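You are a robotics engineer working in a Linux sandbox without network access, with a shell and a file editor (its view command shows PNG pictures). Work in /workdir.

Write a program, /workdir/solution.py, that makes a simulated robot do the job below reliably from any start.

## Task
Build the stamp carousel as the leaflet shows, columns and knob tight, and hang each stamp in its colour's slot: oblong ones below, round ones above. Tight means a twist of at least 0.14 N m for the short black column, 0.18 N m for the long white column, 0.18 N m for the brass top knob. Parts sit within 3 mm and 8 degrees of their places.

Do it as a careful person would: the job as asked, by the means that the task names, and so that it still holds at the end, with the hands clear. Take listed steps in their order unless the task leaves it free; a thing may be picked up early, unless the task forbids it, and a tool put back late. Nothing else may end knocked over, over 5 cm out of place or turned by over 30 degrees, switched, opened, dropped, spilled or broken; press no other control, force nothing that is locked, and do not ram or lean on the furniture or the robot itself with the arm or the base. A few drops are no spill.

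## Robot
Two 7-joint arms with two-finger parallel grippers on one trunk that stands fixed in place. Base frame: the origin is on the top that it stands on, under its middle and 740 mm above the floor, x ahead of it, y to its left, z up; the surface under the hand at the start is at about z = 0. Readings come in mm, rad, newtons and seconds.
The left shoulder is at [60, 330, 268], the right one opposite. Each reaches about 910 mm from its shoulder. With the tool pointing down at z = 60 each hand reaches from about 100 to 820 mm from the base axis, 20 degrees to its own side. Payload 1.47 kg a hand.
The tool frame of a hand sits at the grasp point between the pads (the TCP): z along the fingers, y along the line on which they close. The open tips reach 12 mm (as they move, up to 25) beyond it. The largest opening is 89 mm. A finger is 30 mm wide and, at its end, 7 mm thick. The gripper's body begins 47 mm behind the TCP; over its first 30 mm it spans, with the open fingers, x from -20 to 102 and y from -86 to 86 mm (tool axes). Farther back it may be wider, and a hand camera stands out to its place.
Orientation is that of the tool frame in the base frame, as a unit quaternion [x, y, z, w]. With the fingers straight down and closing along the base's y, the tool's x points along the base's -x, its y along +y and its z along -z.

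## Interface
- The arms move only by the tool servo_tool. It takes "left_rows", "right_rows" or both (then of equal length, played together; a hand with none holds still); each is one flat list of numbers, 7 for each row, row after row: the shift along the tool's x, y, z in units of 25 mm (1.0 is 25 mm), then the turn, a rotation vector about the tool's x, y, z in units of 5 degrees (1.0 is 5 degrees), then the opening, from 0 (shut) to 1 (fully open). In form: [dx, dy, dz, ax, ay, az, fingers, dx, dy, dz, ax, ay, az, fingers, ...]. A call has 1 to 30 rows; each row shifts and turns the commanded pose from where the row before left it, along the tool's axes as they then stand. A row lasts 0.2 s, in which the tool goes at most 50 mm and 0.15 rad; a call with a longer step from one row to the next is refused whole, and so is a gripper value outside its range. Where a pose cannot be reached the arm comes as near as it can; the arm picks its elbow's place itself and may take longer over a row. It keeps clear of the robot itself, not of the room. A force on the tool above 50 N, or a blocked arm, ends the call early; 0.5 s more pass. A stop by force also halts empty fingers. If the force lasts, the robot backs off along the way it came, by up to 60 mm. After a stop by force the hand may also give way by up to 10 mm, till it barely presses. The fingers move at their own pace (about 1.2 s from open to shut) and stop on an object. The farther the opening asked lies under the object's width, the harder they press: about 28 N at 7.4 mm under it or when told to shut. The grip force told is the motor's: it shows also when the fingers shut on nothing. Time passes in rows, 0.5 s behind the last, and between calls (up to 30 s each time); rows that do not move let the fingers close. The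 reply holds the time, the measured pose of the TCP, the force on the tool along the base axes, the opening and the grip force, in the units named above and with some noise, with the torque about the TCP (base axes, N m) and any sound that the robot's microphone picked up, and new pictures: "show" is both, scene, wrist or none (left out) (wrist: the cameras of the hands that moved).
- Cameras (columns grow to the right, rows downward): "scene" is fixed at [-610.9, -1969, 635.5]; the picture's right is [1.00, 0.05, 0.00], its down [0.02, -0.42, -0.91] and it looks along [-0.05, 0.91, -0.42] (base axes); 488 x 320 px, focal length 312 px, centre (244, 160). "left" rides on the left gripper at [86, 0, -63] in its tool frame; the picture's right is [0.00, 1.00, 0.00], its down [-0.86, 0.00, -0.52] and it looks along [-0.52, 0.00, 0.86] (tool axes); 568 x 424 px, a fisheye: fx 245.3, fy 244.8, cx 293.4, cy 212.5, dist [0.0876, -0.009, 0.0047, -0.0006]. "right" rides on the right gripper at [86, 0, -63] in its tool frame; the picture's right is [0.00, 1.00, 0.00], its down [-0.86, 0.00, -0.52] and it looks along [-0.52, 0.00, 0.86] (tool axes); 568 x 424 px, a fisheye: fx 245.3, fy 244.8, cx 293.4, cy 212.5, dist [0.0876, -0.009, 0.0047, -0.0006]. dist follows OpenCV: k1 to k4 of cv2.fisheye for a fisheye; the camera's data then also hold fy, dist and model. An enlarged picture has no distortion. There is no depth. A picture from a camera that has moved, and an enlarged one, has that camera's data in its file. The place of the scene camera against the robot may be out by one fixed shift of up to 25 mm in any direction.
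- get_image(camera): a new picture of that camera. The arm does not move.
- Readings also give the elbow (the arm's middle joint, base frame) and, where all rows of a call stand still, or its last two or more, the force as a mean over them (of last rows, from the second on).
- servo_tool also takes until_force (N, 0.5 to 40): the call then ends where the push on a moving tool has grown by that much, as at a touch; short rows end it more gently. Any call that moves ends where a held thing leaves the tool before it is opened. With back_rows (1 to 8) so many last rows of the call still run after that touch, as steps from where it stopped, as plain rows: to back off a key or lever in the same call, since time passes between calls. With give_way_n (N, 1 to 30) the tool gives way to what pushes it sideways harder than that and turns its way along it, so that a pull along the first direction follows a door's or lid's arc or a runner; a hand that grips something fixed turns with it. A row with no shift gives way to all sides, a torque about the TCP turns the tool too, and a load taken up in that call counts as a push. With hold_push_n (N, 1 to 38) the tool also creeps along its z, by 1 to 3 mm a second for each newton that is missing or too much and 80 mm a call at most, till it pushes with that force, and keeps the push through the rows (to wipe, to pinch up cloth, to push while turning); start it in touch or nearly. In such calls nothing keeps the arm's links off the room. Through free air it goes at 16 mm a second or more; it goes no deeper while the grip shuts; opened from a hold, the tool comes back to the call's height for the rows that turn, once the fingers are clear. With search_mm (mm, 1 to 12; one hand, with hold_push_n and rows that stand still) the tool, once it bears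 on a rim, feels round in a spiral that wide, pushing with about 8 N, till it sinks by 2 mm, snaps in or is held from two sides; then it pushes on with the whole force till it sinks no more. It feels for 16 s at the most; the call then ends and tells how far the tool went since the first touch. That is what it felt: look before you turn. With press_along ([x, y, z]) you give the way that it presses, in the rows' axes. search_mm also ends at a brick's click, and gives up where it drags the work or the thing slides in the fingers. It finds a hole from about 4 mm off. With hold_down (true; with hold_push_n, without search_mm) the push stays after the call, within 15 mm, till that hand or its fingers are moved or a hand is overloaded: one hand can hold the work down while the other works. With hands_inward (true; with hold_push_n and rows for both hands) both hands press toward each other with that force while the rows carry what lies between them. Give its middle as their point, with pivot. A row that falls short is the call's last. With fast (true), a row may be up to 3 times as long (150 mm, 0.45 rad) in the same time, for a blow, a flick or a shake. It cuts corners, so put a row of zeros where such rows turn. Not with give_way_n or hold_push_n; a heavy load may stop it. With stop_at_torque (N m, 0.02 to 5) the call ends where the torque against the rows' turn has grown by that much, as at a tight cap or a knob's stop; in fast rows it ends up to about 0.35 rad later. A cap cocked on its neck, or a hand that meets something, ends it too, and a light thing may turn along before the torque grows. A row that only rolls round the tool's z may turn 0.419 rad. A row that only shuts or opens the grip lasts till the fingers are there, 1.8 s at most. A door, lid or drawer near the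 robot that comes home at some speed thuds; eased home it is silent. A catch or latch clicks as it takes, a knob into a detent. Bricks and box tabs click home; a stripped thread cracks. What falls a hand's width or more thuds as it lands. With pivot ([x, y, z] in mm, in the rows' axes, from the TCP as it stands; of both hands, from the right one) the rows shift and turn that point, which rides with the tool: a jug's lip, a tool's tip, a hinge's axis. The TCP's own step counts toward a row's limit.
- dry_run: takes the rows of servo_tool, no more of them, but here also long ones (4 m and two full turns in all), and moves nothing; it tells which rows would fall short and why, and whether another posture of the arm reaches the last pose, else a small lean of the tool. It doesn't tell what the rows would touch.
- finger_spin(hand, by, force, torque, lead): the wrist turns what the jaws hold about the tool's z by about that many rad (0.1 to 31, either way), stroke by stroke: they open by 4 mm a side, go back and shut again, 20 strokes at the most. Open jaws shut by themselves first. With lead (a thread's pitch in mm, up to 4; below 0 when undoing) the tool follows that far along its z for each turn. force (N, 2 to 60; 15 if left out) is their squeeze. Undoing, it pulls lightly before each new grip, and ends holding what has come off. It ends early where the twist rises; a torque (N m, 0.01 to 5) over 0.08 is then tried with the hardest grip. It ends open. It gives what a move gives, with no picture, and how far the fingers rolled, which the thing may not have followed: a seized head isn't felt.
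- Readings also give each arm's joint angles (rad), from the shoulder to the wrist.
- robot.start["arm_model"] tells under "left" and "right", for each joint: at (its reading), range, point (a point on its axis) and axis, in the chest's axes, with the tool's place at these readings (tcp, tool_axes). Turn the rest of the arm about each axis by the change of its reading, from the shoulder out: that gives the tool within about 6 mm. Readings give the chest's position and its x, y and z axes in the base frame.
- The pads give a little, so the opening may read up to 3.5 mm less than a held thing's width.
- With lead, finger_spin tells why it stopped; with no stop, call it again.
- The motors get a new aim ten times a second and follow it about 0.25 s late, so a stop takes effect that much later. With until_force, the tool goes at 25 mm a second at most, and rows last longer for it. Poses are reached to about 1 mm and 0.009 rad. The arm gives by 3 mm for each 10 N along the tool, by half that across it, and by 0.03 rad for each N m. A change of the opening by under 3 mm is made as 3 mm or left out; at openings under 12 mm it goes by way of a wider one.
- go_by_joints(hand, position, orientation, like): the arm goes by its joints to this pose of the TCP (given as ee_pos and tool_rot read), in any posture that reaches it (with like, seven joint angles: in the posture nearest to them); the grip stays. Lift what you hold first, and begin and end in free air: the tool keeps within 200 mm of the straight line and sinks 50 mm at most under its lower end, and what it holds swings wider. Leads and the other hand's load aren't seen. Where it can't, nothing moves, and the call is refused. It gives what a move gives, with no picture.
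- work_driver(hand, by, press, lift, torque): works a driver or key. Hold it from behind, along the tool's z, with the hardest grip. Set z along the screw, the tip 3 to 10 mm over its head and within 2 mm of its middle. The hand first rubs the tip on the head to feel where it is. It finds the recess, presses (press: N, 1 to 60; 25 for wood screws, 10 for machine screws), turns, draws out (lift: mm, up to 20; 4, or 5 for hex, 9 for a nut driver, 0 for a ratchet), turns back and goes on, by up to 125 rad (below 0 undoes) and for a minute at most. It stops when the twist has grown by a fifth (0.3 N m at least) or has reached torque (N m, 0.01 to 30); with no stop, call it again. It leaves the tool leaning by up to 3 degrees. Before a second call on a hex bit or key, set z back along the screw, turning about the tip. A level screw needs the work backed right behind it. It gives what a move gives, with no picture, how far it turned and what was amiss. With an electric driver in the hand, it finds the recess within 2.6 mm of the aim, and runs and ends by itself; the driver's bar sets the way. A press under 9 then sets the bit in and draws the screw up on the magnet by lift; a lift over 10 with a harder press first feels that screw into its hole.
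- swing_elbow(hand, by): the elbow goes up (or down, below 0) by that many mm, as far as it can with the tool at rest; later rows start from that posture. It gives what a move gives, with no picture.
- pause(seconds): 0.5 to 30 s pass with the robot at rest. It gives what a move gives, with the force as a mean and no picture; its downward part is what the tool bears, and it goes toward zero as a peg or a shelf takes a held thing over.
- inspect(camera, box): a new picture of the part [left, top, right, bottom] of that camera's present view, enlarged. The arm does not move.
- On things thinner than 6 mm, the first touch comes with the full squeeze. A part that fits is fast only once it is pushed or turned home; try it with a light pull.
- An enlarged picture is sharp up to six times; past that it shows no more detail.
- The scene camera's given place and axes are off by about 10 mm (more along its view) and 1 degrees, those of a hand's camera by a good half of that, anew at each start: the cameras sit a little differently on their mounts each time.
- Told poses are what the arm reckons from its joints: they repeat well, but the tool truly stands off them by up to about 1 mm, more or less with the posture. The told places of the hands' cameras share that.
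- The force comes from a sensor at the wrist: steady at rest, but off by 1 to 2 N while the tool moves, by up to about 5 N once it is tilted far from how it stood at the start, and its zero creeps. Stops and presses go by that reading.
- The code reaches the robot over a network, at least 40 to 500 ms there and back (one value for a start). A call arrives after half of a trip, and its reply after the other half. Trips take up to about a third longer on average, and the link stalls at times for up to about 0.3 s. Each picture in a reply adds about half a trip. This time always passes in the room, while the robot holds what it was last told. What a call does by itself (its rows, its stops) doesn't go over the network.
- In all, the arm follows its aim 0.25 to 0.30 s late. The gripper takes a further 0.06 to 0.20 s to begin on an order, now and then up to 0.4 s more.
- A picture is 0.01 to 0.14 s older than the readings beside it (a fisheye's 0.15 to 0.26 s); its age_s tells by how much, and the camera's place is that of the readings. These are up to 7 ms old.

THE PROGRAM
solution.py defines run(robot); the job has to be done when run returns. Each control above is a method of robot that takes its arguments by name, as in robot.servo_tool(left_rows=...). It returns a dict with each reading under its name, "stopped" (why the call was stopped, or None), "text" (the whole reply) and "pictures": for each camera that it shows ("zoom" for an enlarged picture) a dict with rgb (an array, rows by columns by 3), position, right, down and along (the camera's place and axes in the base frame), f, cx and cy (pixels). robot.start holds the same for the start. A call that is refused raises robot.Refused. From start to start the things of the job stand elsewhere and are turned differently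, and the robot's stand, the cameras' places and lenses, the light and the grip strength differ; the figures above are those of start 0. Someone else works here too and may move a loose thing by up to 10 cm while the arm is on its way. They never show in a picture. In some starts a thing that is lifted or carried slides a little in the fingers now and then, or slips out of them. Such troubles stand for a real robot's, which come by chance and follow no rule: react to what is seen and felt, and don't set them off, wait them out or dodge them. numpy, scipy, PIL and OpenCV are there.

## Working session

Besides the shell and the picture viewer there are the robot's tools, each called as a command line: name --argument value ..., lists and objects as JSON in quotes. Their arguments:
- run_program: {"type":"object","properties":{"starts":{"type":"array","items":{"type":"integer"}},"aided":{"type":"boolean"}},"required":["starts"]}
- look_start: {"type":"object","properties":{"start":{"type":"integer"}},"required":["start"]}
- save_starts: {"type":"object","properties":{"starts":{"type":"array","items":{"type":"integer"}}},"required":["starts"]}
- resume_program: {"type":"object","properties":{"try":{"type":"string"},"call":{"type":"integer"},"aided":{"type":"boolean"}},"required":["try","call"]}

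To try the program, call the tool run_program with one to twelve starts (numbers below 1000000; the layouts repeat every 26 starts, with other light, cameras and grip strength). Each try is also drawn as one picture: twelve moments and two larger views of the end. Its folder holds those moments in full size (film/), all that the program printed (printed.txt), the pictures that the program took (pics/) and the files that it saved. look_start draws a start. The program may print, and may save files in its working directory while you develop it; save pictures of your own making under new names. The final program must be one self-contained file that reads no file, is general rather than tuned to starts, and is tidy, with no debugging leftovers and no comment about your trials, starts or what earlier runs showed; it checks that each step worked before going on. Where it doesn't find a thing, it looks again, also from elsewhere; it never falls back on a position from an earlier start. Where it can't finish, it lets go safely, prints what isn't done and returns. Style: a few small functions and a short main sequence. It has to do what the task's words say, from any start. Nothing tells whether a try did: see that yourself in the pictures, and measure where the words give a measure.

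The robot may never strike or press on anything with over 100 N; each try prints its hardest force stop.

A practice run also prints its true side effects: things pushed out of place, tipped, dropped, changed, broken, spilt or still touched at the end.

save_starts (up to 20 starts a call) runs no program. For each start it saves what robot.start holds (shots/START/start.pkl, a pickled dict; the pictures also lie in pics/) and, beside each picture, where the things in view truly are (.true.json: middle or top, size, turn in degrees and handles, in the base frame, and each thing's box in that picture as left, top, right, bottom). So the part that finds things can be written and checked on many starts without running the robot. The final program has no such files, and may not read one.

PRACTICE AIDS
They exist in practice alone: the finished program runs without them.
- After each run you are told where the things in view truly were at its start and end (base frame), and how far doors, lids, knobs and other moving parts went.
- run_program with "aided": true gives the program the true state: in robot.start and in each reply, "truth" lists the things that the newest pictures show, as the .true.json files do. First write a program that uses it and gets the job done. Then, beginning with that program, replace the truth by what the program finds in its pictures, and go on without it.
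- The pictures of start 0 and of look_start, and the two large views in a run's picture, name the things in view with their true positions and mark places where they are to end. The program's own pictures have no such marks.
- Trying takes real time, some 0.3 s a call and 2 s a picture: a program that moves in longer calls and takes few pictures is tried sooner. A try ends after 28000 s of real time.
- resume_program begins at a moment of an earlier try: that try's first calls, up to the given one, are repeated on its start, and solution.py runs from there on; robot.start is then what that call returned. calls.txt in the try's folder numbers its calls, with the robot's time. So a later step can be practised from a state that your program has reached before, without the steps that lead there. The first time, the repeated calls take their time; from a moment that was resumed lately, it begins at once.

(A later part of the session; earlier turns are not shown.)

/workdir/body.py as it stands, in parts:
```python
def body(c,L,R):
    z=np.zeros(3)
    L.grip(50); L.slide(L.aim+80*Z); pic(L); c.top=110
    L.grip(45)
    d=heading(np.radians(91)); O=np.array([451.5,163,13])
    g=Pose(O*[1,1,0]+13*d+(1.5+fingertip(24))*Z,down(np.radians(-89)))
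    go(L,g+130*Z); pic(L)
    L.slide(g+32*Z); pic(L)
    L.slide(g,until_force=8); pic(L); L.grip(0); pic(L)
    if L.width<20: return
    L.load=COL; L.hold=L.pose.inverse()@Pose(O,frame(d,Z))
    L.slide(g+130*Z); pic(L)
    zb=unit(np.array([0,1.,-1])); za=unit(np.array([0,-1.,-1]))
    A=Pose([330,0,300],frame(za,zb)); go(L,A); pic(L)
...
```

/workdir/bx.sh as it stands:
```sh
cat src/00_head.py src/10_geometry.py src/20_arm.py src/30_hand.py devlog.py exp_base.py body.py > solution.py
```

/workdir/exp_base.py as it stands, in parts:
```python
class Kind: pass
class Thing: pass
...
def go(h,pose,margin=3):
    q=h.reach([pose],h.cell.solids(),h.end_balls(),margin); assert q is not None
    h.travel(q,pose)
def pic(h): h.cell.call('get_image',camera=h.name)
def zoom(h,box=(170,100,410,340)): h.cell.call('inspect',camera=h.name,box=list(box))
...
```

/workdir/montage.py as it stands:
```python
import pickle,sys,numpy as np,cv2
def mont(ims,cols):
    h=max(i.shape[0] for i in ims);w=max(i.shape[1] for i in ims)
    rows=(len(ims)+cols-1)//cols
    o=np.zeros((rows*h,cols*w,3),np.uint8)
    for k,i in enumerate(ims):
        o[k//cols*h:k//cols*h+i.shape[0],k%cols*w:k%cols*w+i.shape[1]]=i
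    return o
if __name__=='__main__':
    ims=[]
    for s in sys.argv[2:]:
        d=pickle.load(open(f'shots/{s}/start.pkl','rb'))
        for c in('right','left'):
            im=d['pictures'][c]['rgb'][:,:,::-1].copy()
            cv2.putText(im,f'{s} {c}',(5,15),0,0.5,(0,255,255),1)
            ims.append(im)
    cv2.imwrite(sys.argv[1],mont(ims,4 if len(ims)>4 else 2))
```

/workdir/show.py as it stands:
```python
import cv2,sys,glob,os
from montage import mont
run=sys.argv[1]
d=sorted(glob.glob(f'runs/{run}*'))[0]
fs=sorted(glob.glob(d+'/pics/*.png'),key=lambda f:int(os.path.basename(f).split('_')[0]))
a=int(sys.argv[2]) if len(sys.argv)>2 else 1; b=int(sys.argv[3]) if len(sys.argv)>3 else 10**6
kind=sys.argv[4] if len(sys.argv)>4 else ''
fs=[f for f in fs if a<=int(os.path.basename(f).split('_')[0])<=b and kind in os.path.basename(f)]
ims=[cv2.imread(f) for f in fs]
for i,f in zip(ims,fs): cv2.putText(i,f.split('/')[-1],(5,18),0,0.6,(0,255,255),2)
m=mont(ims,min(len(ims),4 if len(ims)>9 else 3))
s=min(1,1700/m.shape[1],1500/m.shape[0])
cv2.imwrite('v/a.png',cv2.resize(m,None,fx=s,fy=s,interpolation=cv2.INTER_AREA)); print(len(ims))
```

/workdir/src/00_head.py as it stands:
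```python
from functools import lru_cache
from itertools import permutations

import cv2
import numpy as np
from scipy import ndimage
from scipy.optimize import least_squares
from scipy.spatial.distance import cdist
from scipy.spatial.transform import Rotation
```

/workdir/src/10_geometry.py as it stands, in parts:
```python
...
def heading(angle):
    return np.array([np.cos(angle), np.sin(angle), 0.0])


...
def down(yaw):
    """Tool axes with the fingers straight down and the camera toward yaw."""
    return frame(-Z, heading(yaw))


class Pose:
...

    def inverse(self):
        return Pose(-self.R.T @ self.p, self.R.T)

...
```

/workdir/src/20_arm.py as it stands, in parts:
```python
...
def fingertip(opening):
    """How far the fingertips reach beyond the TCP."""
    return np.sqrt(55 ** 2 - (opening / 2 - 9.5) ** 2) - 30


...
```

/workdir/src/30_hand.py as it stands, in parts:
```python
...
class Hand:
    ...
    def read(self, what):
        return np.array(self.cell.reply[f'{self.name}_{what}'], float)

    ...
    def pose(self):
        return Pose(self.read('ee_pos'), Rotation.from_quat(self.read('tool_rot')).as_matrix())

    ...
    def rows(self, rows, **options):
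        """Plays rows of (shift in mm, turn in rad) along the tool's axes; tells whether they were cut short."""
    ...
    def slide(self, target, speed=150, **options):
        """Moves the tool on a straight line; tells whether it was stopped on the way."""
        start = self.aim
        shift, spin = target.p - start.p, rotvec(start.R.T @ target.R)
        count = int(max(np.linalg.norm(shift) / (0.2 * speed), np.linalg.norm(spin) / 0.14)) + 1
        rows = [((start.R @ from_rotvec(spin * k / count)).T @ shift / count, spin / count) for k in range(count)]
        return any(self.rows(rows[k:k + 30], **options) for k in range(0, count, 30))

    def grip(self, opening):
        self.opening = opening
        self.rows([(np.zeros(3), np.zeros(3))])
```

resume_program --try "012_start1" --call 89

```text
start 1: the program ran to its end; ended at 278 s after 48 calls; force stops 0; side effects: none; picture: runs/013_start1/film.png
truly, at the start (base frame, mm): large slotted disc middle [295.0, 473.0, 8.0], turned -118.0 degrees; red oblong stamp middle [123.0, -36.0, 33.0], turned -24.0 degrees; orange oblong stamp middle [442.0, 75.0, 33.0], turned 100.0 degrees; yellow oblong stamp middle [260.0, -85.0, 33.0], turned -120.0 degrees; green oblong stamp middle [491.0, -315.0, 33.0], turned 133.0 degrees; teal oblong stamp middle [370.0, -65.0, 33.0], turned -118.0 degrees; blue oblong stamp middle [447.0, -44.0, 33.0], turned 38.0 degrees; purple oblong stamp middle [143.0, -253.0, 33.0], turned -85.0 degrees; black oblong stamp middle [280.0, -206.0, 33.0], turned 23.0 degrees; small slotted disc middle [613.0, 575.0, 8.0], turned -93.0 degrees; red round stamp middle [310.0, -11.0, 33.0], turned 13.0 degrees; white round stamp middle [464.0, 11.0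, 33.0], turned 73.0 degrees; green round stamp middle [149.0, -193.0, 33.0], turned -128.0 degrees; yellow round stamp middle [341.0, -339.0, 33.0], turned 155.0 degrees; blue round stamp middle [208.0, 232.0, 33.0], turned -107.0 degrees; black round stamp middle [260.0, -360.0, 33.0], turned 3.0 degrees
truly, at the end (base frame, mm): large slotted disc middle [318.0, 112.0, 94.0], turned -178.0 degrees; red oblong stamp middle [123.0, -36.0, 33.0], turned -24.0 degrees; orange oblong stamp middle [442.0, 75.0, 33.0], turned 100.0 degrees; yellow oblong stamp middle [260.0, -85.0, 33.0], turned -120.0 degrees; green oblong stamp middle [491.0, -315.0, 33.0], turned 133.0 degrees; teal oblong stamp middle [370.0, -65.0, 33.0], turned -118.0 degrees; blue oblong stamp middle [447.0, -44.0, 33.0], turned 38.0 degrees; purple oblong stamp middle [143.0, -253.0, 33.0], turned -85.0 degrees; black oblong stamp middle [280.0, -206.0, 33.0], turned 23.0 degrees; small slotted disc middle [613.0, 575.0, 8.0], turned -93.0 degrees; red round stamp middle [310.0, -11.0, 33.0], turned 13.0 degrees; white round stamp middle [464.0, 11.0, 33.0], turned 73.0 degrees; green round stamp middle [149.0, -193.0, 33.0], turned -128.0 degrees; yellow round stamp middle [341.0, -339.0, 33.0], turned 155.0 degrees; blue round stamp middle [208.0, 232.0, 33.0], turned -107.0 degrees; black round stamp middle [260.0, -360.0, 33.0], turned 3.0 degrees
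```

```bash
cd /workdir && cut -c1-350 runs/013_start1/log.txt | grep -v -E 'get_image|inspect'; python3 show.py 013
```

```text
1 213.4 servo_tool L {n: 1,d: [0.0,0.0,0.0],o: 50} p[318.4,112.3,115.9] F[-0.2,0.0,-0.4] T[0.0,-0.02,0.0] w49.5 g0.1
2 214.6 servo_tool L {n: 3,d: [0.4,0.0,-80.0],o: 50} p[318.3,112.5,195.8] F[0.2,-0.2,-0.2] T[0.04,0.03,0.0] w49.5 g0.0
4 215.7 servo_tool L {n: 1,d: [0.0,0.0,0.0],o: 45} p[318.4,112.4,195.7] F[0.2,-0.2,-0.1] T[0.03,0.03,0.0] w44.4 g0.1
5 217.9 go_by_joints L {position: [451.3,176.0,156.4]} p[451.2,175.8,156.0] F[0.1,-0.1,0.1] T[0.02,0.0,0.01] w44.4 g0.1 dq0.03 j[0.41,-0.07,-0.03,2.34,-0.0,0.87,-1.18]
7 219.4 servo_tool L {n: 4,d: [0.0,0.0,98.0],o: 45} p[451.3,176.5,58.5] F[-0.2,0.0,-0.2] T[0.01,-0.03,0.0] w44.4 g0.1
9 221.3 servo_tool L {until_force: 8,n: 2,d: [0.0,0.0,32.0],o: 45} p[453.1,176.5,41.5] F[2.1,1.4,0.6] T[-0.05,0.16,-0.08] w44.4 g0.1 stopped in row 2 (left hand): the force on the tool changed by as much as was asked; the commanded pose now lies on the row's line, as far along as the tool got
11 223.0 servo_tool L {n: 1,d: [0.0,0.0,0.0],o: 0} p[451.9,176.0,43.6] F[-0.5,0.4,4.7] T[0.0,0.05,0.0] w21.9 g28.1
13 224.0 servo_tool L {n: 4,d: [1.0,2.1,-114.9],o: 0} p[449.3,175.7,97.5] F[-0.6,0.1,-0.1] T[0.0,-0.07,0.0] w0.0 g22.8 stopped in row 3 (left hand): the held thing left the tool; the commanded pose is now the measured one
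15 226.6 go_by_joints L {position: [266.5,178.8,356.2]} p[266.3,179.2,356.1] F[0.3,-0.3,0.1] T[0.06,0.04,0.0] w0.0 g22.8 dq0.01 j[0.64,-0.75,-0.01,2.3,-0.0,1.59,0.26]
16 229.0 go_by_joints L {position: [330.0,0.0,300.0]} p[329.6,-0.0,299.6] F[-1.3,1.6,-0.4] T[-0.22,-0.14,0.14] w0.0 g22.1 dq0.03 j[0.62,-0.51,0.03,2.53,0.92,0.81,1.67]
18 230.1 servo_tool R {n: 1,d: [0.0,0.0,0.0],o: 45} p[329.9,-300.4,379.9] F[0.1,-0.2,-0.1] T[0.03,0.01,0.01] w44.7 g0.0
19 231.9 go_by_joints R {position: [330.7,-116.3,372.8]} p[330.8,-116.0,372.9] F[0.1,0.2,-0.2] T[0.0,0.01,0.01] w44.7 g0.0 dq0.01 j[0.2,-0.71,-0.0,2.44,0.8,1.32,0.02]
22 235.4 servo_tool R {until_force: 8,n: 3,d: [0.0,-0.0,70.0],o: 45} p[330.2,-66.5,323.1] F[-0.1,0.1,-0.2] T[0.01,0.0,0.01] w44.7 g0.0
24 237.2 servo_tool R {n: 1,d: [0.0,0.0,0.0],o: 0} p[330.4,-67.3,323.2] F[-0.1,0.2,-0.3] T[0.0,0.0,0.01] w0.0 g21.4
25 238.8 servo_tool L {n: 1,d: [0.0,0.0,0.0],o: 50} p[329.8,-0.2,299.8] F[-1.3,1.9,-0.5] T[-0.26,-0.15,0.14] w49.5 g0.1
26 239.8 servo_tool L {n: 2,d: [-0.0,0.0,-60.0],o: 50} p[330.4,42.7,342.7] F[-1.1,1.7,-0.1] T[-0.19,-0.12,0.12] w49.5 g0.1
30 243.1 go_by_joints L {position: [330.0,380.0,380.0]} p[329.8,379.9,380.1] F[-0.1,-0.3,-0.1] T[0.05,-0.03,0.0] w49.5 g0.2 dq0.01 j[-0.17,-0.66,-0.0,2.18,-0.0,1.62,-0.18]
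31 244.9 go_by_joints R {position: [319.0,112.0,227.0]} p[319.8,112.2,226.4] F[0.3,-0.2,-0.7] T[0.01,0.01,0.01] w0.0 g21.6 dq0.02 j[1.02,0.15,0.02,1.87,-0.0,1.13,-0.0]
34 246.1 servo_tool R {n: 2,d: [0.0,0.0,32.0],o: 0} p[318.3,112.3,194.9] F[0.1,-0.1,0.0] T[0.02,0.01,0.02] w0.0 g20.9
36 248.8 servo_tool R {until_force: 4,n: 10,d: [0.0,0.0,18.0],o: 0} p[319.1,112.2,176.9] F[0.2,0.0,0.0] T[0.0,0.02,0.01] w0.0 g21.8
37 268.5 servo_tool R {hold_push_n: 10,search_mm: 4,n: 3,d: [0.0,0.0,0.0],o: 0} p[322.8,111.4,134.3] F[-3.8,0.9,7.9] T[0.04,0.17,-0.02] w0.0 g21.7 the right tool went since the first touch: [3.9, -0.7, 0.0]
39 270.7 finger_spin R {by: 20,force: 15,torque: 0.28,lead: 1.25} p[321.7,109.2,134.5] F[0.6,-0.4,0.4] T[0.01,0.04,0.01] w0.0 g21.6 j[1.0,0.25,0.04,2.02,-0.02,0.88,-0.0] fingers rolled: 0.0 strokes: 0 stopped: the jaws are shut, and hold nothing
42 271.7 servo_tool R {n: 1,d: [0.0,0.0,0.0],o: 0} p[321.6,109.4,134.5] F[0.1,-0.3,0.1] T[0.01,0.04,0.01] w0.0 g21.7
43 272.9 servo_tool R {n: 3,d: [0.0,0.0,0.0],o: 0,w: [0.0,0.0,2.0]} p[321.7,109.4,134.5] F[0.2,-0.1,0.0] T[0.02,0.04,0.01] w0.0 g21.3
44 274.1 servo_tool R {n: 3,d: [0.0,0.0,0.0],o: 0,w: [0.0,0.0,2.0]} p[321.6,109.4,134.5] F[0.0,-0.3,0.0] T[0.05,0.02,0.01] w0.0 g21.7
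45 275.4 servo_tool R {n: 3,d: [0.0,0.0,0.0],o: 0,w: [0.0,0.0,2.0]} p[321.6,109.4,134.5] F[0.0,-0.1,-0.2] T[0.03,0.02,0.01] w0.0 g21.4
46 276.8 servo_tool R {n: 1,d: [0.0,0.0,0.0],o: 45} p[321.9,109.5,134.7] F[0.0,-0.2,-0.2] T[0.03,0.02,0.01] w45.3 g0.0
47 278.0 servo_tool R {n: 3,d: [0.2,0.2,-70.2],o: 45} p[322.5,109.1,204.9] F[0.3,-0.1,-0.1] T[0.01,0.05,0.01] w45.3 g0.0
# real time 61
21
```

View /workdir/v/a.png

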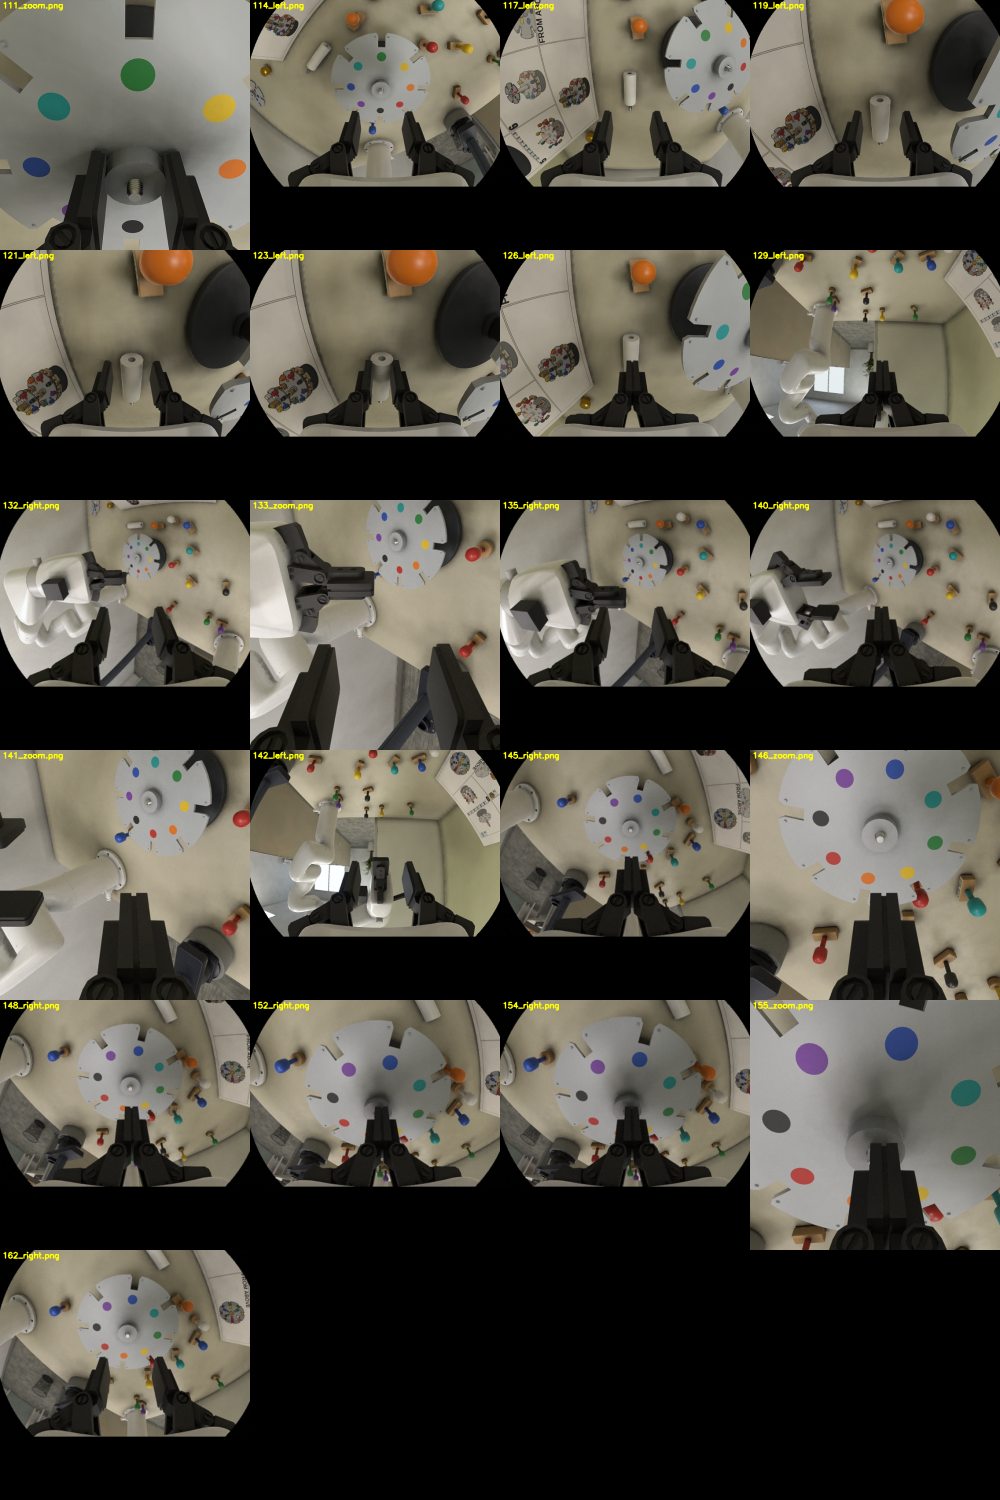

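```bash
cd /workdir && sed -i 's/+13\*d+(1.5/+30*d+(1.5/; s/L.grip(45)$/L.grip(40)/' body.py && sh bx.sh
```

```text
(no output)
```

resume_program --try "012_start1" --call 89

```text
start 1: the program ran to its end; ended at 391 s after 48 calls; force stops 0; side effects: none; picture: runs/014_start1/film.png
truly, at the start (base frame, mm): large slotted disc middle [295.0, 473.0, 8.0], turned -118.0 degrees; red oblong stamp middle [123.0, -36.0, 33.0], turned -24.0 degrees; orange oblong stamp middle [442.0, 75.0, 33.0], turned 100.0 degrees; yellow oblong stamp middle [260.0, -85.0, 33.0], turned -120.0 degrees; green oblong stamp middle [491.0, -315.0, 33.0], turned 133.0 degrees; teal oblong stamp middle [370.0, -65.0, 33.0], turned -118.0 degrees; blue oblong stamp middle [447.0, -44.0, 33.0], turned 38.0 degrees; purple oblong stamp middle [143.0, -253.0, 33.0], turned -85.0 degrees; black oblong stamp middle [280.0, -206.0, 33.0], turned 23.0 degrees; small slotted disc middle [613.0, 575.0, 8.0], turned -93.0 degrees; red round stamp middle [310.0, -11.0, 33.0], turned 13.0 degrees; white round stamp middle [464.0, 11.0, 33.0], turned 73.0 degrees; green round stamp middle [149.0, -193.0, 33.0], turned -128.0 degrees; yellow round stamp middle [341.0, -339.0, 33.0], turned 155.0 degrees; blue round stamp middle [208.0, 232.0, 33.0], turned -107.0 degrees; black round stamp middle [260.0, -360.0, 33.0], turned 3.0 degrees
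truly, at the end (base frame, mm): large slotted disc middle [319.0, 112.0, 94.0], turned -178.0 degrees; red oblong stamp middle [123.0, -36.0, 33.0], turned -24.0 degrees; orange oblong stamp middle [442.0, 75.0, 33.0], turned 100.0 degrees; yellow oblong stamp middle [260.0, -85.0, 33.0], turned -120.0 degrees; green oblong stamp middle [491.0, -315.0, 33.0], turned 133.0 degrees; teal oblong stamp middle [370.0, -65.0, 33.0], turned -118.0 degrees; blue oblong stamp middle [447.0, -44.0, 33.0], turned 38.0 degrees; purple oblong stamp middle [143.0, -253.0, 33.0], turned -85.0 degrees; black oblong stamp middle [280.0, -206.0, 33.0], turned 23.0 degrees; small slotted disc middle [613.0, 575.0, 8.0], turned -93.0 degrees; red round stamp middle [310.0, -11.0, 33.0], turned 13.0 degrees; white round stamp middle [464.0, 11.0, 33.0], turned 73.0 degrees; green round stamp middle [149.0, -193.0, 33.0], turned -128.0 degrees; yellow round stamp middle [341.0, -339.0, 33.0], turned 155.0 degrees; blue round stamp middle [208.0, 232.0, 33.0], turned -107.0 degrees; black round stamp middle [260.0, -360.0, 33.0], turned 3.0 degrees
```

```bash
cd /workdir; cut -c1-300 runs/014_start1/log.txt | grep -v -E 'get_image|inspect' | sed -n '5,40p'; python3 show.py 014 125 999
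```

```text
7 219.6 servo_tool L {n: 4,d: [0.0,0.0,98.0],o: 40} p[450.4,192.8,58.1] F[0.0,-0.2,-0.2] T[0.03,0.0,0.0] w39.6 g0.1
9 221.6 servo_tool L {until_force: 8,n: 2,d: [0.0,0.0,32.0],o: 40} p[450.9,192.8,26.4] F[0.2,-0.4,0.1] T[0.06,0.04,0.01] w39.6 g0.1
11 223.1 servo_tool L {n: 1,d: [0.0,0.0,0.0],o: 0} p[450.9,192.9,26.5] F[0.0,-0.2,0.3] T[0.02,0.0,0.0] w25.5 g27.4
13 224.8 servo_tool L {n: 5,d: [0.0,0.0,-130.0],o: 0} p[450.6,193.1,156.5] F[0.2,-0.1,-0.5] T[0.01,0.01,0.0] w25.5 g28.1
15 229.0 go_by_joints L {position: [330.0,0.0,300.0]} p[330.0,-0.5,300.3] F[-1.2,1.4,-1.2] T[-0.21,-0.13,0.12] w25.5 g27.7 dq0.03 j[0.62,-0.5,0.03,2.52,0.91,0.81,1.68]
17 230.3 servo_tool R {n: 1,d: [0.0,0.0,0.0],o: 45} p[329.7,-300.4,379.9] F[0.1,-0.1,-0.1] T[0.01,0.02,0.01] w44.7 g0.1
18 232.0 go_by_joints R {position: [330.2,-92.8,373.4]} p[330.2,-92.7,372.7] F[0.0,0.2,-0.4] T[0.02,0.01,0.01] w44.7 g0.0 dq0.01 j[0.3,-0.7,-0.0,2.44,0.79,1.24,0.08]
21 235.8 servo_tool R {until_force: 8,n: 3,d: [0.0,-0.0,70.0],o: 45} p[330.0,-43.6,323.8] F[0.1,0.0,-0.1] T[0.01,0.02,0.03] w44.7 g0.1
23 237.3 servo_tool R {n: 1,d: [0.0,0.0,0.0],o: 0} p[330.2,-43.7,324.1] F[0.0,-0.5,-0.3] T[0.26,-0.04,0.22] w26.1 g28.0
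24 238.5 servo_tool L {n: 1,d: [0.0,0.0,0.0],o: 50} p[330.2,-0.4,300.3] F[-1.4,1.4,-0.7] T[-0.22,-0.15,0.15] w50.4 g0.1
25 239.5 servo_tool L {n: 2,d: [-0.0,0.0,-60.0],o: 50} p[330.1,42.6,343.0] F[-1.4,1.6,-0.4] T[-0.22,-0.15,0.15] w50.4 g0.1
29 242.8 go_by_joints L {position: [330.0,380.0,380.0]} p[329.8,380.4,379.7] F[-0.1,-0.2,-0.1] T[0.04,-0.02,0.0] w50.4 g0.1 dq0.01 j[-0.17,-0.67,-0.01,2.18,-0.0,1.62,-0.18]
30 244.7 go_by_joints R {position: [319.0,112.0,227.0]} p[318.5,111.9,226.5] F[0.0,0.0,-0.1] T[-0.01,0.01,0.01] w25.5 g28.2 dq0.04 j[1.01,0.14,0.04,1.87,-0.01,1.13,-0.0]
33 245.9 servo_tool R {n: 2,d: [0.0,0.0,32.0],o: 0} p[318.9,112.2,195.0] F[0.1,0.1,-0.2] T[-0.01,0.02,0.01] w25.5 g27.7
35 247.8 servo_tool R {until_force: 4,n: 10,d: [0.0,0.0,18.0],o: 0} p[318.7,112.2,186.2] F[0.2,1.4,-0.1] T[0.05,0.05,0.01] w25.5 g27.2 stopped in row 6 (right hand): the force on the tool changed by as much as was asked; the commanded pose now lies on the row's line, as far along as the tool got
36 265.0 servo_tool R {hold_push_n: 10,search_mm: 4,n: 3,d: [0.0,0.0,0.0],o: 0} p[319.0,113.0,186.1] F[-2.3,-10.8,12.0] T[-0.03,0.11,0.02] w25.5 g28.4 the right tool went since the first touch: [-0.1, 0.3, -0.1]
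38 330.1 finger_spin R {by: 20,force: 15,torque: 0.28,lead: 1.25} p[318.8,111.5,183.2] F[0.1,-0.1,-0.1] T[0.02,0.02,0.01] w38.7 g0.2 j[0.88,0.18,0.17,1.95,-0.03,1.01,2.83] fingers rolled: 18.5 strokes: 7
39 383.6 finger_spin R {by: 20,force: 15,torque: 0.28,lead: 1.25} p[318.1,111.2,181.5] F[0.5,0.1,-0.1] T[-0.03,0.08,0.02] w38.7 g0.0 j[0.62,0.2,0.44,1.96,-0.09,1.01,0.28] fingers rolled: 6.545 strokes: 6 stopped: the twist at the wrist rose to the torque asked for
42 385.2 servo_tool R {n: 1,d: [0.0,0.0,0.0],o: 0} p[318.1,111.3,181.6] F[0.6,0.0,0.0] T[0.0,0.09,0.03] w26.1 g27.9
43 386.5 servo_tool R {n: 3,d: [0.0,0.0,0.0],o: 0,w: [0.0,0.0,2.0]} p[318.1,111.3,181.6] F[0.7,-0.2,0.3] T[-0.02,0.08,0.25] w26.1 g28.0
44 387.7 servo_tool R {n: 3,d: [0.0,0.0,0.0],o: 0,w: [0.0,0.0,2.0]} p[318.1,111.3,181.6] F[0.7,-0.4,0.1] T[0.01,0.1,0.25] w26.1 g27.5
45 388.9 servo_tool R {n: 3,d: [0.0,0.0,0.0],o: 0,w: [0.0,0.0,2.0]} p[318.0,111.3,181.6] F[0.5,-0.4,0.2] T[-0.04,0.08,0.28] w26.1 g27.4
46 390.1 servo_tool R {n: 1,d: [0.0,0.0,0.0],o: 45} p[318.0,111.3,181.5] F[0.4,-0.1,0.0] T[0.0,0.07,0.02] w44.7 g0.0
47 391.4 servo_tool R {n: 3,d: [0.0,-0.6,-70.0],o: 45} p[318.1,111.8,252.3] F[0.6,-0.1,0.1] T[0.0,0.09,0.02] w44.7 g0.1
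# real time 162
15
```

View /workdir/v/a.png

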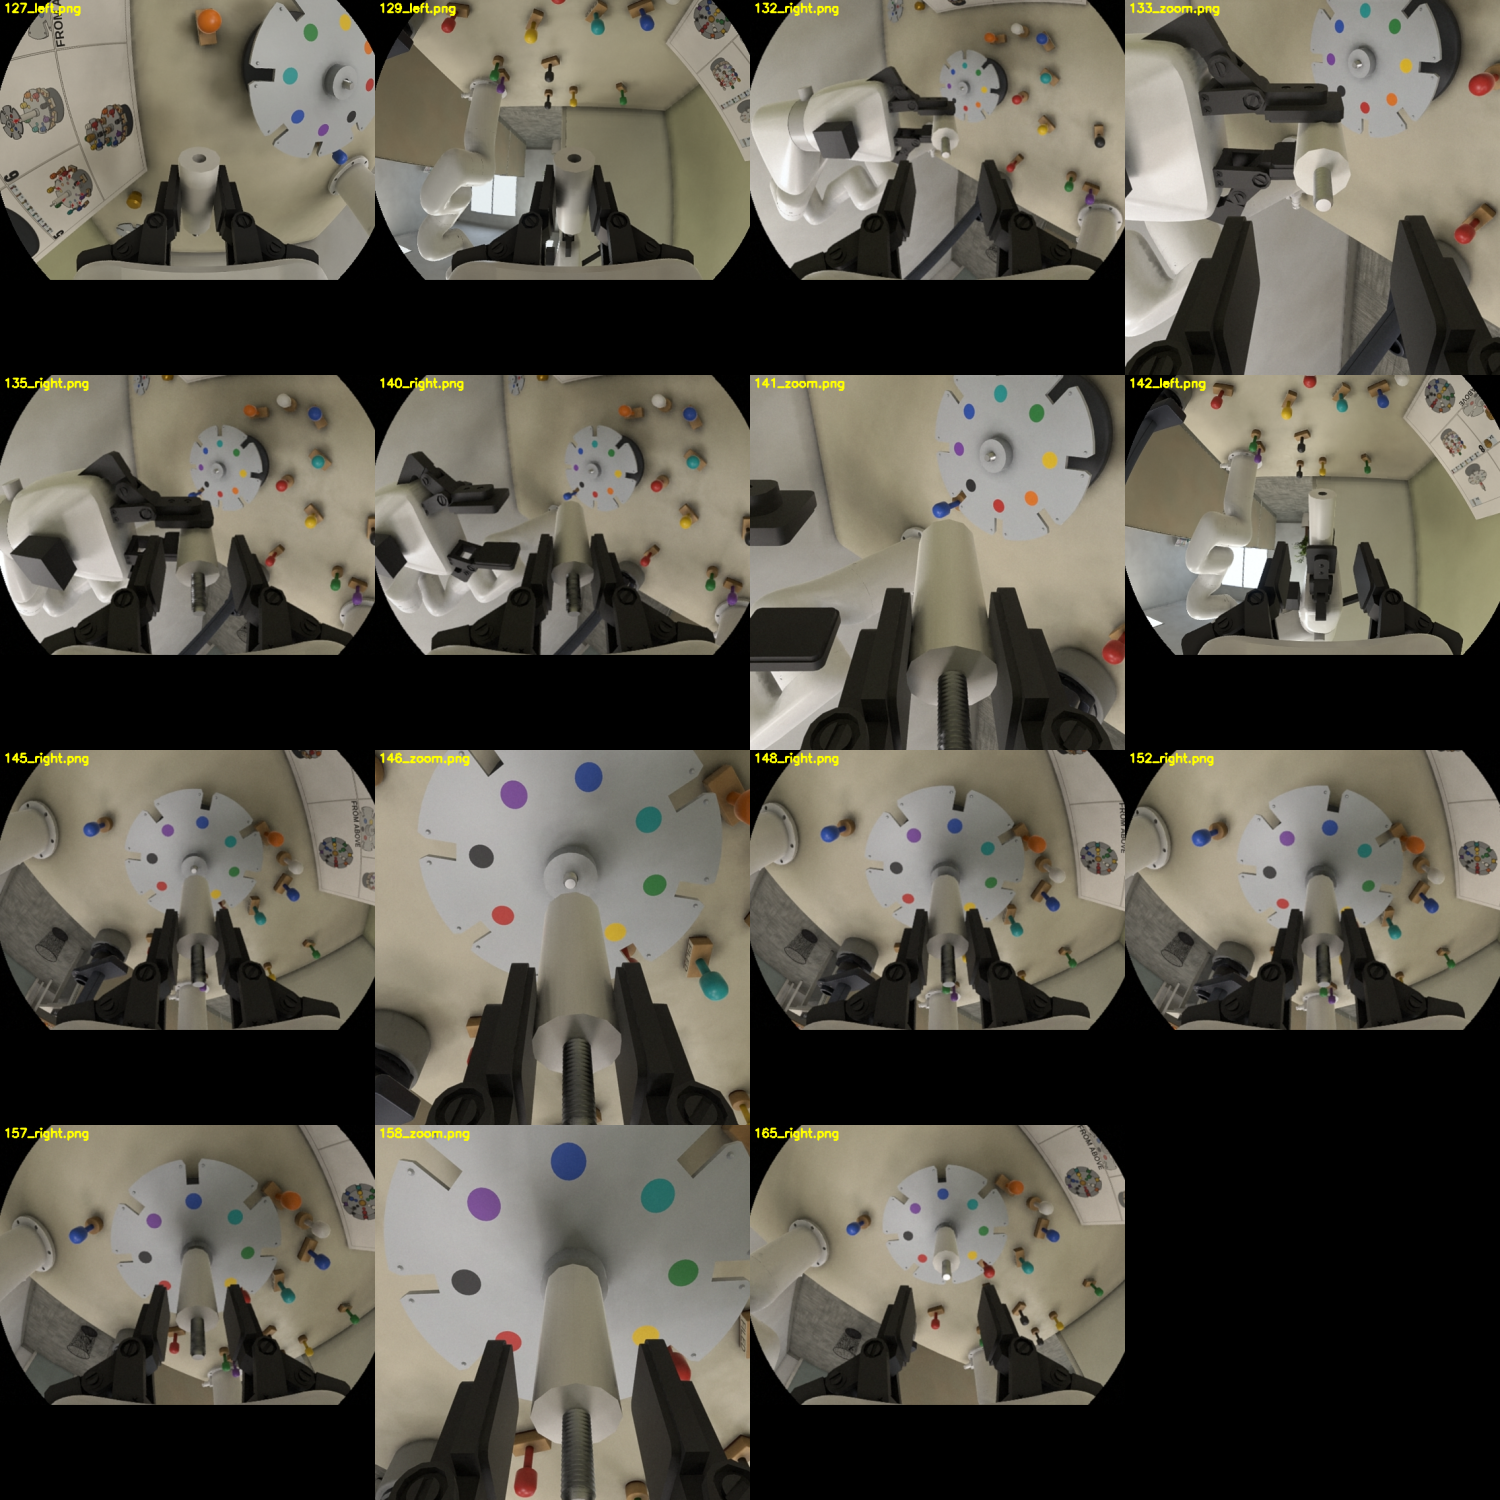

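```bash
cd /workdir && tail -1 runs/014_start1/calls.txt; cat > body.py <<'E'
DISC=Thing(); DISC.kind=Kind(); DISC.kind.balls=np.array([[55*np.cos(a),55*np.sin(a),4,10] for a in np.arange(12)*np.pi/6])
def stamp(c,h,xy,yaw,slot,r,top,lift):
    C=np.array([318.3,111.7,0])
    g=Pose([*xy,43+fingertip(21)],down(np.radians(yaw)))
    h.grip(42)
    go(h,g+160*Z); pic(h); h.slide(g+32*Z); pic(h); zoom(h); h.slide(g,until_force=6); pic(h); h.grip(0); pic(h); zoom(h,(170,160,410,400))
    h.slide(g+170*Z); pic(h); zoom(h,(170,160,410,400))
    a=np.radians(slot); P=Pose(C+r*heading(a)+(top+3+fingertip(21))*Z,down(a))
    go(h,P+50*heading(a)+(230-top)*Z); pic(h)
    h.slide(P+40*heading(a)+lift*Z); pic(h); zoom(h,(170,160,410,400))
    h.slide(P+lift*Z,until_force=3); pic(h); zoom(h,(170,160,410,400))
    h.slide(P+lift*Z-6*heading(a),speed=10,until_force=3)
    h.slide(h.aim+1.0*heading(a))
    h.slide(h.aim+(-lift-4)*Z,speed=15,until_force=2); pic(h); zoom(h,(170,160,410,400))
    h.grip(36); pic(h); h.slide(h.aim+60*Z); pic(h); zoom(h); h.slide(h.aim+60*Z)
def body(c,L,R):
    z=np.zeros(3); c.top=100
    stamp(c,R,(370,-65),-28,2,76,90,12)
    stamp(c,R,(260,-85),-30,-88,76,90,12)
    go(R,Pose([330,-300,380],down(0)))
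    L.grip(50)
    g=Pose([613,575,5.5+fingertip(30)],down(np.radians(0)))
    go(L,g+100*Z); pic(L); L.slide(g+30*Z); pic(L); L.slide(g,until_force=8); pic(L); L.grip(0); pic(L)
    L.slide(g+230*Z); pic(L)
    L.load=DISC; L.hold=L.pose.inverse()@Pose([613,575,230])
    P=Pose([318.6,112,5.5+fingertip(30)],down(np.radians(-85)))
    go(L,P+235*Z); pic(L)
    L.slide(P+215*Z)
    L.slide(P+170*Z,until_force=4); pic(L)
    L.rows([(z,z)]*3,hold_push_n=10,search_mm=4); pic(L); zoom(L)
    L.grip(50); L.load=None; L.slide(L.aim+60*Z); pic(L)
    g=Pose([571,378,0],down(np.radians(180)))
    L.slide(Pose([450,300,280],down(np.radians(-130))))
    go(L,Pose([530,378,130],down(np.radians(0)))); pic(L); zoom(L)
    go(L,Pose([480,378,70],down(np.radians(0)))); pic(L); zoom(L,(200,40,390,230))
    go(L,Pose([571,378,75],down(np.radians(0)))); pic(L); zoom(L)
E
sh bx.sh
```

```text
137 391.4 s get_image
```

resume_program --try "014_start1" --call 137

```text
start 1: the program crashed; ended at 298 s after 22 calls; force stops 0; side effects: car teal oblong is still touched; picture: runs/015_start1/film.png
truly, at the start (base frame, mm): large slotted disc middle [295.0, 473.0, 8.0], turned -118.0 degrees; red oblong stamp middle [123.0, -36.0, 33.0], turned -24.0 degrees; orange oblong stamp middle [442.0, 75.0, 33.0], turned 100.0 degrees; yellow oblong stamp middle [260.0, -85.0, 33.0], turned -120.0 degrees; green oblong stamp middle [491.0, -315.0, 33.0], turned 133.0 degrees; teal oblong stamp middle [370.0, -65.0, 33.0], turned -118.0 degrees; blue oblong stamp middle [447.0, -44.0, 33.0], turned 38.0 degrees; purple oblong stamp middle [143.0, -253.0, 33.0], turned -85.0 degrees; black oblong stamp middle [280.0, -206.0, 33.0], turned 23.0 degrees; small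 slotted disc middle [613.0, 575.0, 8.0], turned -93.0 degrees; red round stamp middle [310.0, -11.0, 33.0], turned 13.0 degrees; white round stamp middle [464.0, 11.0, 33.0], turned 73.0 degrees; green round stamp middle [149.0, -193.0, 33.0], turned -128.0 degrees; yellow round stamp middle [341.0, -339.0, 33.0], turned 155.0 degrees; blue round stamp middle [208.0, 232.0, 33.0], turned -107.0 degrees; black round stamp middle [260.0, -360.0, 33.0], turned 3.0 degrees
truly, at the end (base frame, mm): large slotted disc middle [319.0, 112.0, 94.0], turned -177.0 degrees; red oblong stamp middle [123.0, -36.0, 33.0], turned -24.0 degrees; orange oblong stamp middle [442.0, 75.0, 33.0], turned 100.0 degrees; yellow oblong stamp middle [260.0, -85.0, 33.0], turned -120.0 degrees; green oblong stamp middle [491.0, -315.0, 33.0], turned 133.0 degrees; teal oblong stamp middle [394.0, 115.0, 95.0], turned -88.0 degrees; blue oblong stamp middle [447.0, -44.0, 33.0], turned 38.0 degrees; purple oblong stamp middle [143.0, -253.0, 33.0], turned -85.0 degrees; black oblong stamp middle [280.0, -206.0, 33.0], turned 23.0 degrees; small slotted disc middle [613.0, 575.0, 8.0], turned -93.0 degrees; red round stamp middle [310.0, -11.0, 33.0], turned 13.0 degrees; white round stamp middle [464.0, 11.0, 33.0], turned 73.0 degrees; green round stamp middle [149.0, -193.0, 33.0], turned -128.0 degrees; yellow round stamp middle [341.0, -339.0, 33.0], turned 155.0 degrees; blue round stamp middle [208.0, 232.0, 33.0], turned -107.0 degrees; black round stamp middle [260.0, -360.0, 33.0], turned 3.0 degrees
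Traceback (most recent call last):
  File "solution.py", line 411, in run
    c=Cell(robot); body(c,*c.hands)
                   ~~~~^^^^^^^^^^^^
  File "solution.py", line 430, in body
    stamp(c,R,(370,-65),-28,2,76,90,12)
    ~~~~~^^^^^^^^^^^^^^^^^^^^^^^^^^^^^^
  File "solution.py", line 424, in stamp
    h.slide(P+lift*Z-6*heading(a),speed=10,until_force=3)
            ~~~~~~~~^~~~~~~~~~~~~
TypeError: unsupported operand type(s) for -: 'Pose' and 'float'
```

```bash
cd /workdir && python3 - <<'E'
p='src/10_geometry.py'; s=open(p).read()
s=s.replace("""    def inverse(self):""","""    def __sub__(self, shift):
        return Pose(self.p - shift, self.R)

    def inverse(self):""")
open(p,'w').write(s)
E
cut -c1-300 runs/015_start1/log.txt | grep -v -E 'get_image|inspect'; sed -n '120,140p;159p' runs/015_start1/calls.txt | tr '\n' ';'; python3 show.py 015
```

```text
1 281.9 servo_tool R {n: 1,d: [0.0,0.0,0.0],o: 42} p[317.2,115.8,204.6] F[0.2,-0.1,-0.1] T[0.01,0.04,0.01] w41.7 g0.1
2 284.0 go_by_joints R {position: [370.0,-65.0,228.0]} p[370.4,-65.7,228.0] F[0.3,-0.1,-0.1] T[0.01,0.05,0.01] w41.7 g0.2 dq0.09 j[0.8,-0.2,-0.09,2.25,-0.02,1.09,1.21]
4 285.7 servo_tool R {n: 5,d: [0.0,0.0,128.0],o: 42} p[369.6,-65.3,99.6] F[0.4,-0.1,-0.1] T[0.01,0.06,0.01] w41.7 g0.2
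7 287.8 servo_tool R {until_force: 6,n: 2,d: [0.0,0.0,32.0],o: 42} p[370.0,-64.8,68.3] F[0.2,-0.2,0.0] T[0.03,0.03,0.02] w41.7 g0.1
9 289.3 servo_tool R {n: 1,d: [0.0,0.0,0.0],o: 0} p[369.8,-65.0,68.0] F[0.1,0.0,0.0] T[0.0,0.04,0.01] w21.9 g27.6
12 291.3 servo_tool R {n: 6,d: [0.0,0.0,-170.0],o: 0} p[370.5,-64.9,238.0] F[0.1,-0.2,-0.6] T[0.02,0.02,0.01] w21.9 g27.5
15 293.4 go_by_joints R {position: [444.2,116.1,258.0]} p[444.6,116.8,257.7] F[0.3,-0.2,-0.3] T[0.02,0.06,0.01] w21.9 g28.3 dq0.06 j[0.82,0.4,0.06,1.43,-0.03,1.31,0.84]
17 295.1 servo_tool R {n: 5,d: [-10.0,-0.0,128.0],o: 0} p[434.0,116.0,130.5] F[0.3,-0.6,-0.3] T[0.08,0.05,0.01] w21.9 g28.2
20 297.5 servo_tool R {until_force: 3,n: 2,d: [-40.0,0.0,0.0],o: 0} p[394.1,114.4,129.7] F[0.4,-0.1,-0.3] T[0.01,0.07,0.02] w21.9 g27.8
# real time 16
120 245.4 s get_image;121 245.5 s inspect;122 246.6 s servo_tool;123 246.6 s get_image;124 249.3 s servo_tool;125 269.1 s servo_tool;126 269.1 s get_image;127 271.3 s finger_spin;128 273.4 s finger_spin;129 273.5 s get_image;130 273.6 s inspect;131 274.4 s servo_tool;132 275.7 s servo_tool;133 276.9 s servo_tool;134 278.1 s servo_tool;135 279.7 s servo_tool;136 281.0 s servo_tool;137 281.0 s get_image;138 281.9 s servo_tool;139 284.0 s go_by_joints;140 284.0 s get_image;159 297.6 s inspect;14
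```

View /workdir/v/a.png

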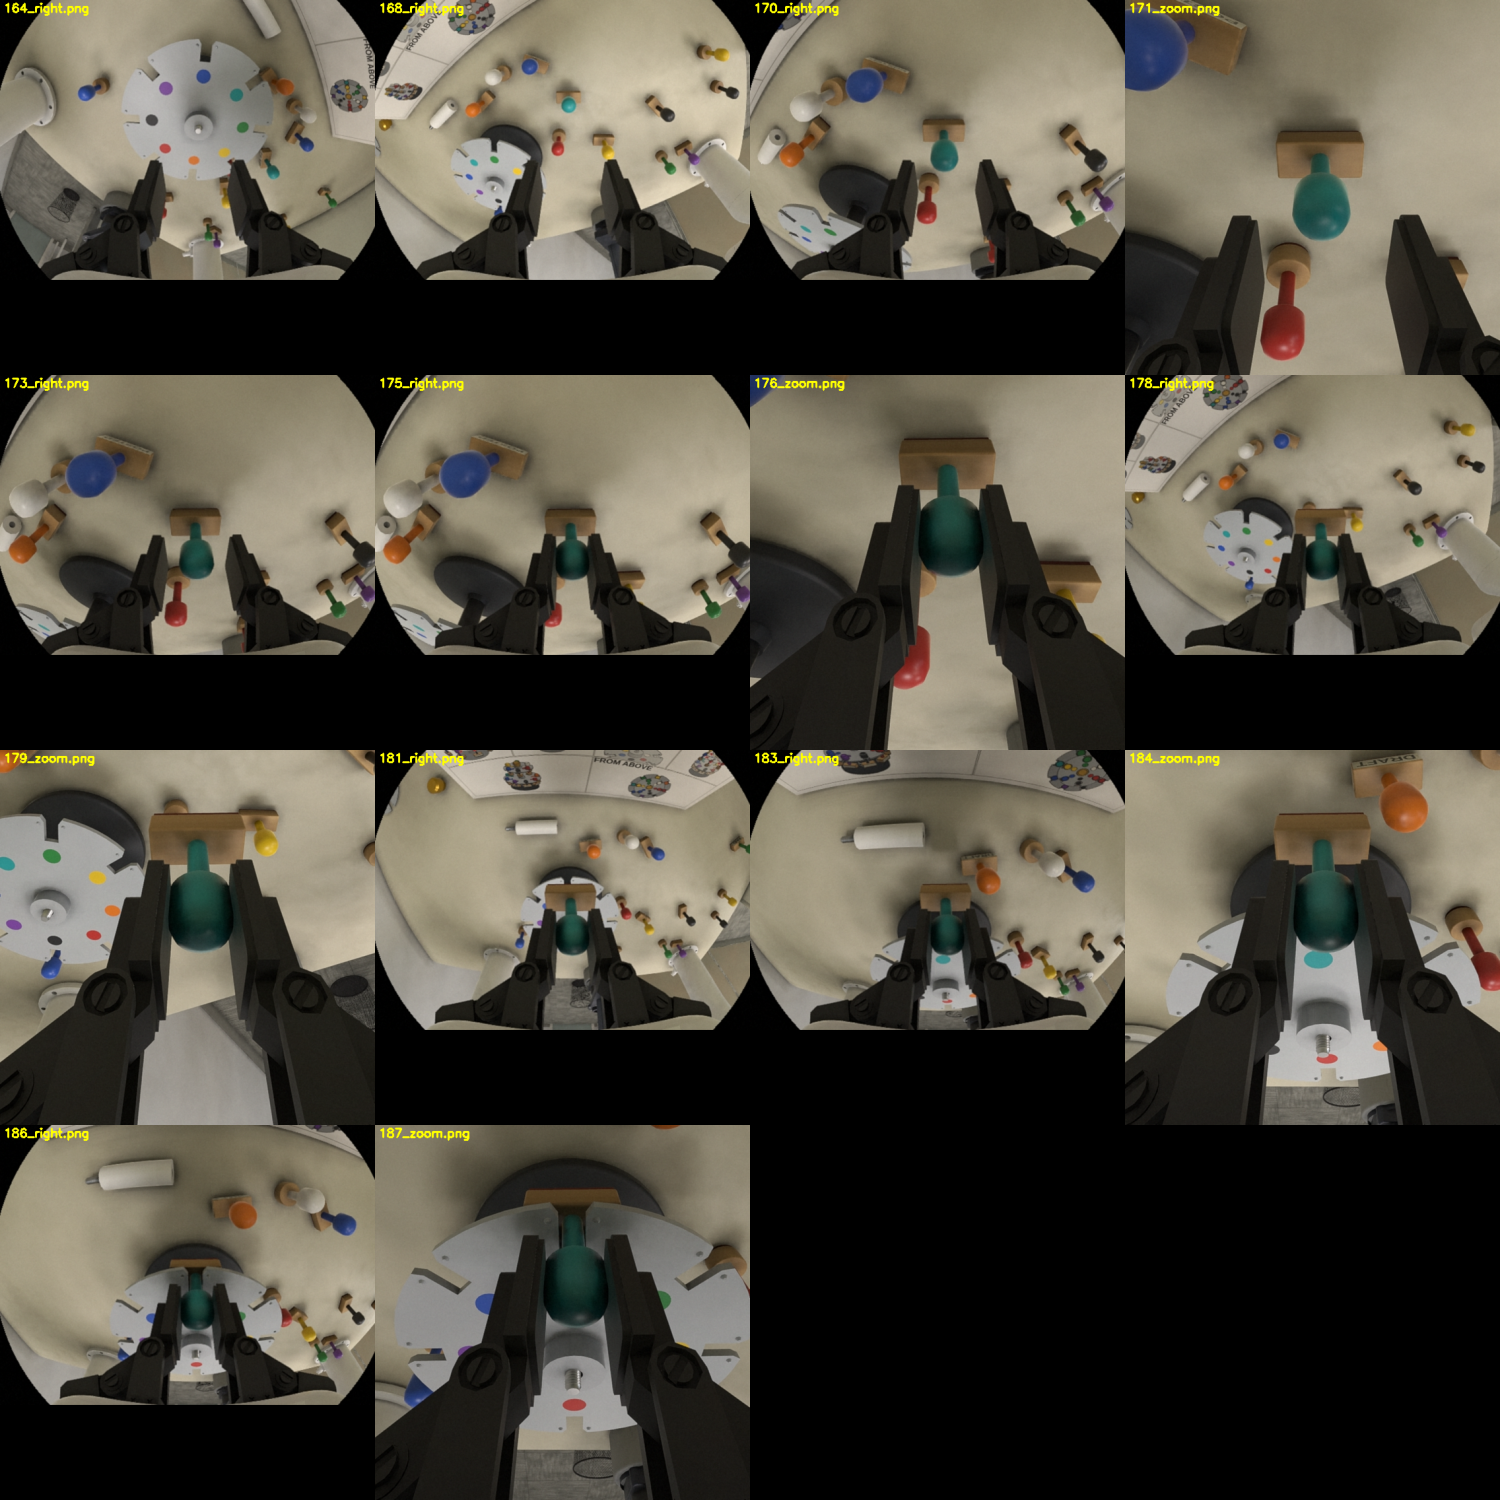

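```bash
cd /workdir && paste <(sed -n '88,110p' runs/013_start1/calls.txt) <(sed -n '88,110p' runs/014_start1/calls.txt) <(sed -n '88,110p' runs/015_start1/calls.txt); ls runs/015_start1/film
```

```text
88 212.0 s get_image	88 212.0 s get_image	88 212.0 s get_image
89 212.1 s inspect	89 212.1 s inspect	89 212.1 s inspect
90 213.4 s servo_tool	90 213.4 s servo_tool	90 213.4 s servo_tool
91 214.6 s servo_tool	91 214.6 s servo_tool	91 214.6 s servo_tool
92 214.7 s get_image	92 214.6 s get_image	92 214.6 s get_image
93 215.7 s servo_tool	93 215.9 s servo_tool	93 215.9 s servo_tool
94 217.9 s go_by_joints	94 218.1 s go_by_joints	94 218.1 s go_by_joints
95 217.9 s get_image	95 218.2 s get_image	95 218.2 s get_image
96 219.4 s servo_tool	96 219.6 s servo_tool	96 219.6 s servo_tool
97 219.4 s get_image	97 219.7 s get_image	97 219.7 s get_image
98 221.3 s servo_tool	98 221.6 s servo_tool	98 221.6 s servo_tool
99 221.3 s get_image	99 221.7 s get_image	99 221.7 s get_image
100 223.0 s servo_tool	100 223.1 s servo_tool	100 223.1 s servo_tool
101 223.0 s get_image	101 223.2 s get_image	101 223.2 s get_image
102 224.0 s servo_tool	102 224.8 s servo_tool	102 224.9 s servo_tool
103 224.1 s get_image	103 224.9 s get_image	103 225.0 s get_image
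104 226.6 s go_by_joints	104 229.0 s go_by_joints	104 229.1 s go_by_joints
105 229.0 s go_by_joints	105 229.0 s get_image	105 229.1 s get_image
106 229.1 s get_image	106 230.3 s servo_tool	106 230.4 s servo_tool
107 230.1 s servo_tool	107 232.0 s go_by_joints	107 232.1 s go_by_joints
108 231.9 s go_by_joints	108 232.1 s get_image	108 232.2 s get_image
109 231.9 s get_image	109 232.2 s inspect	109 232.3 s inspect
110 232.0 s inspect	110 235.8 s servo_tool	110 235.7 s servo_tool
00_212s.png
01_212s.png
02_225s.png
03_225s.png
04_237s.png
05_237s.png
06_269s.png
07_269s.png
08_284s.png
09_284s.png
10_298s.png
11_298s.png
```

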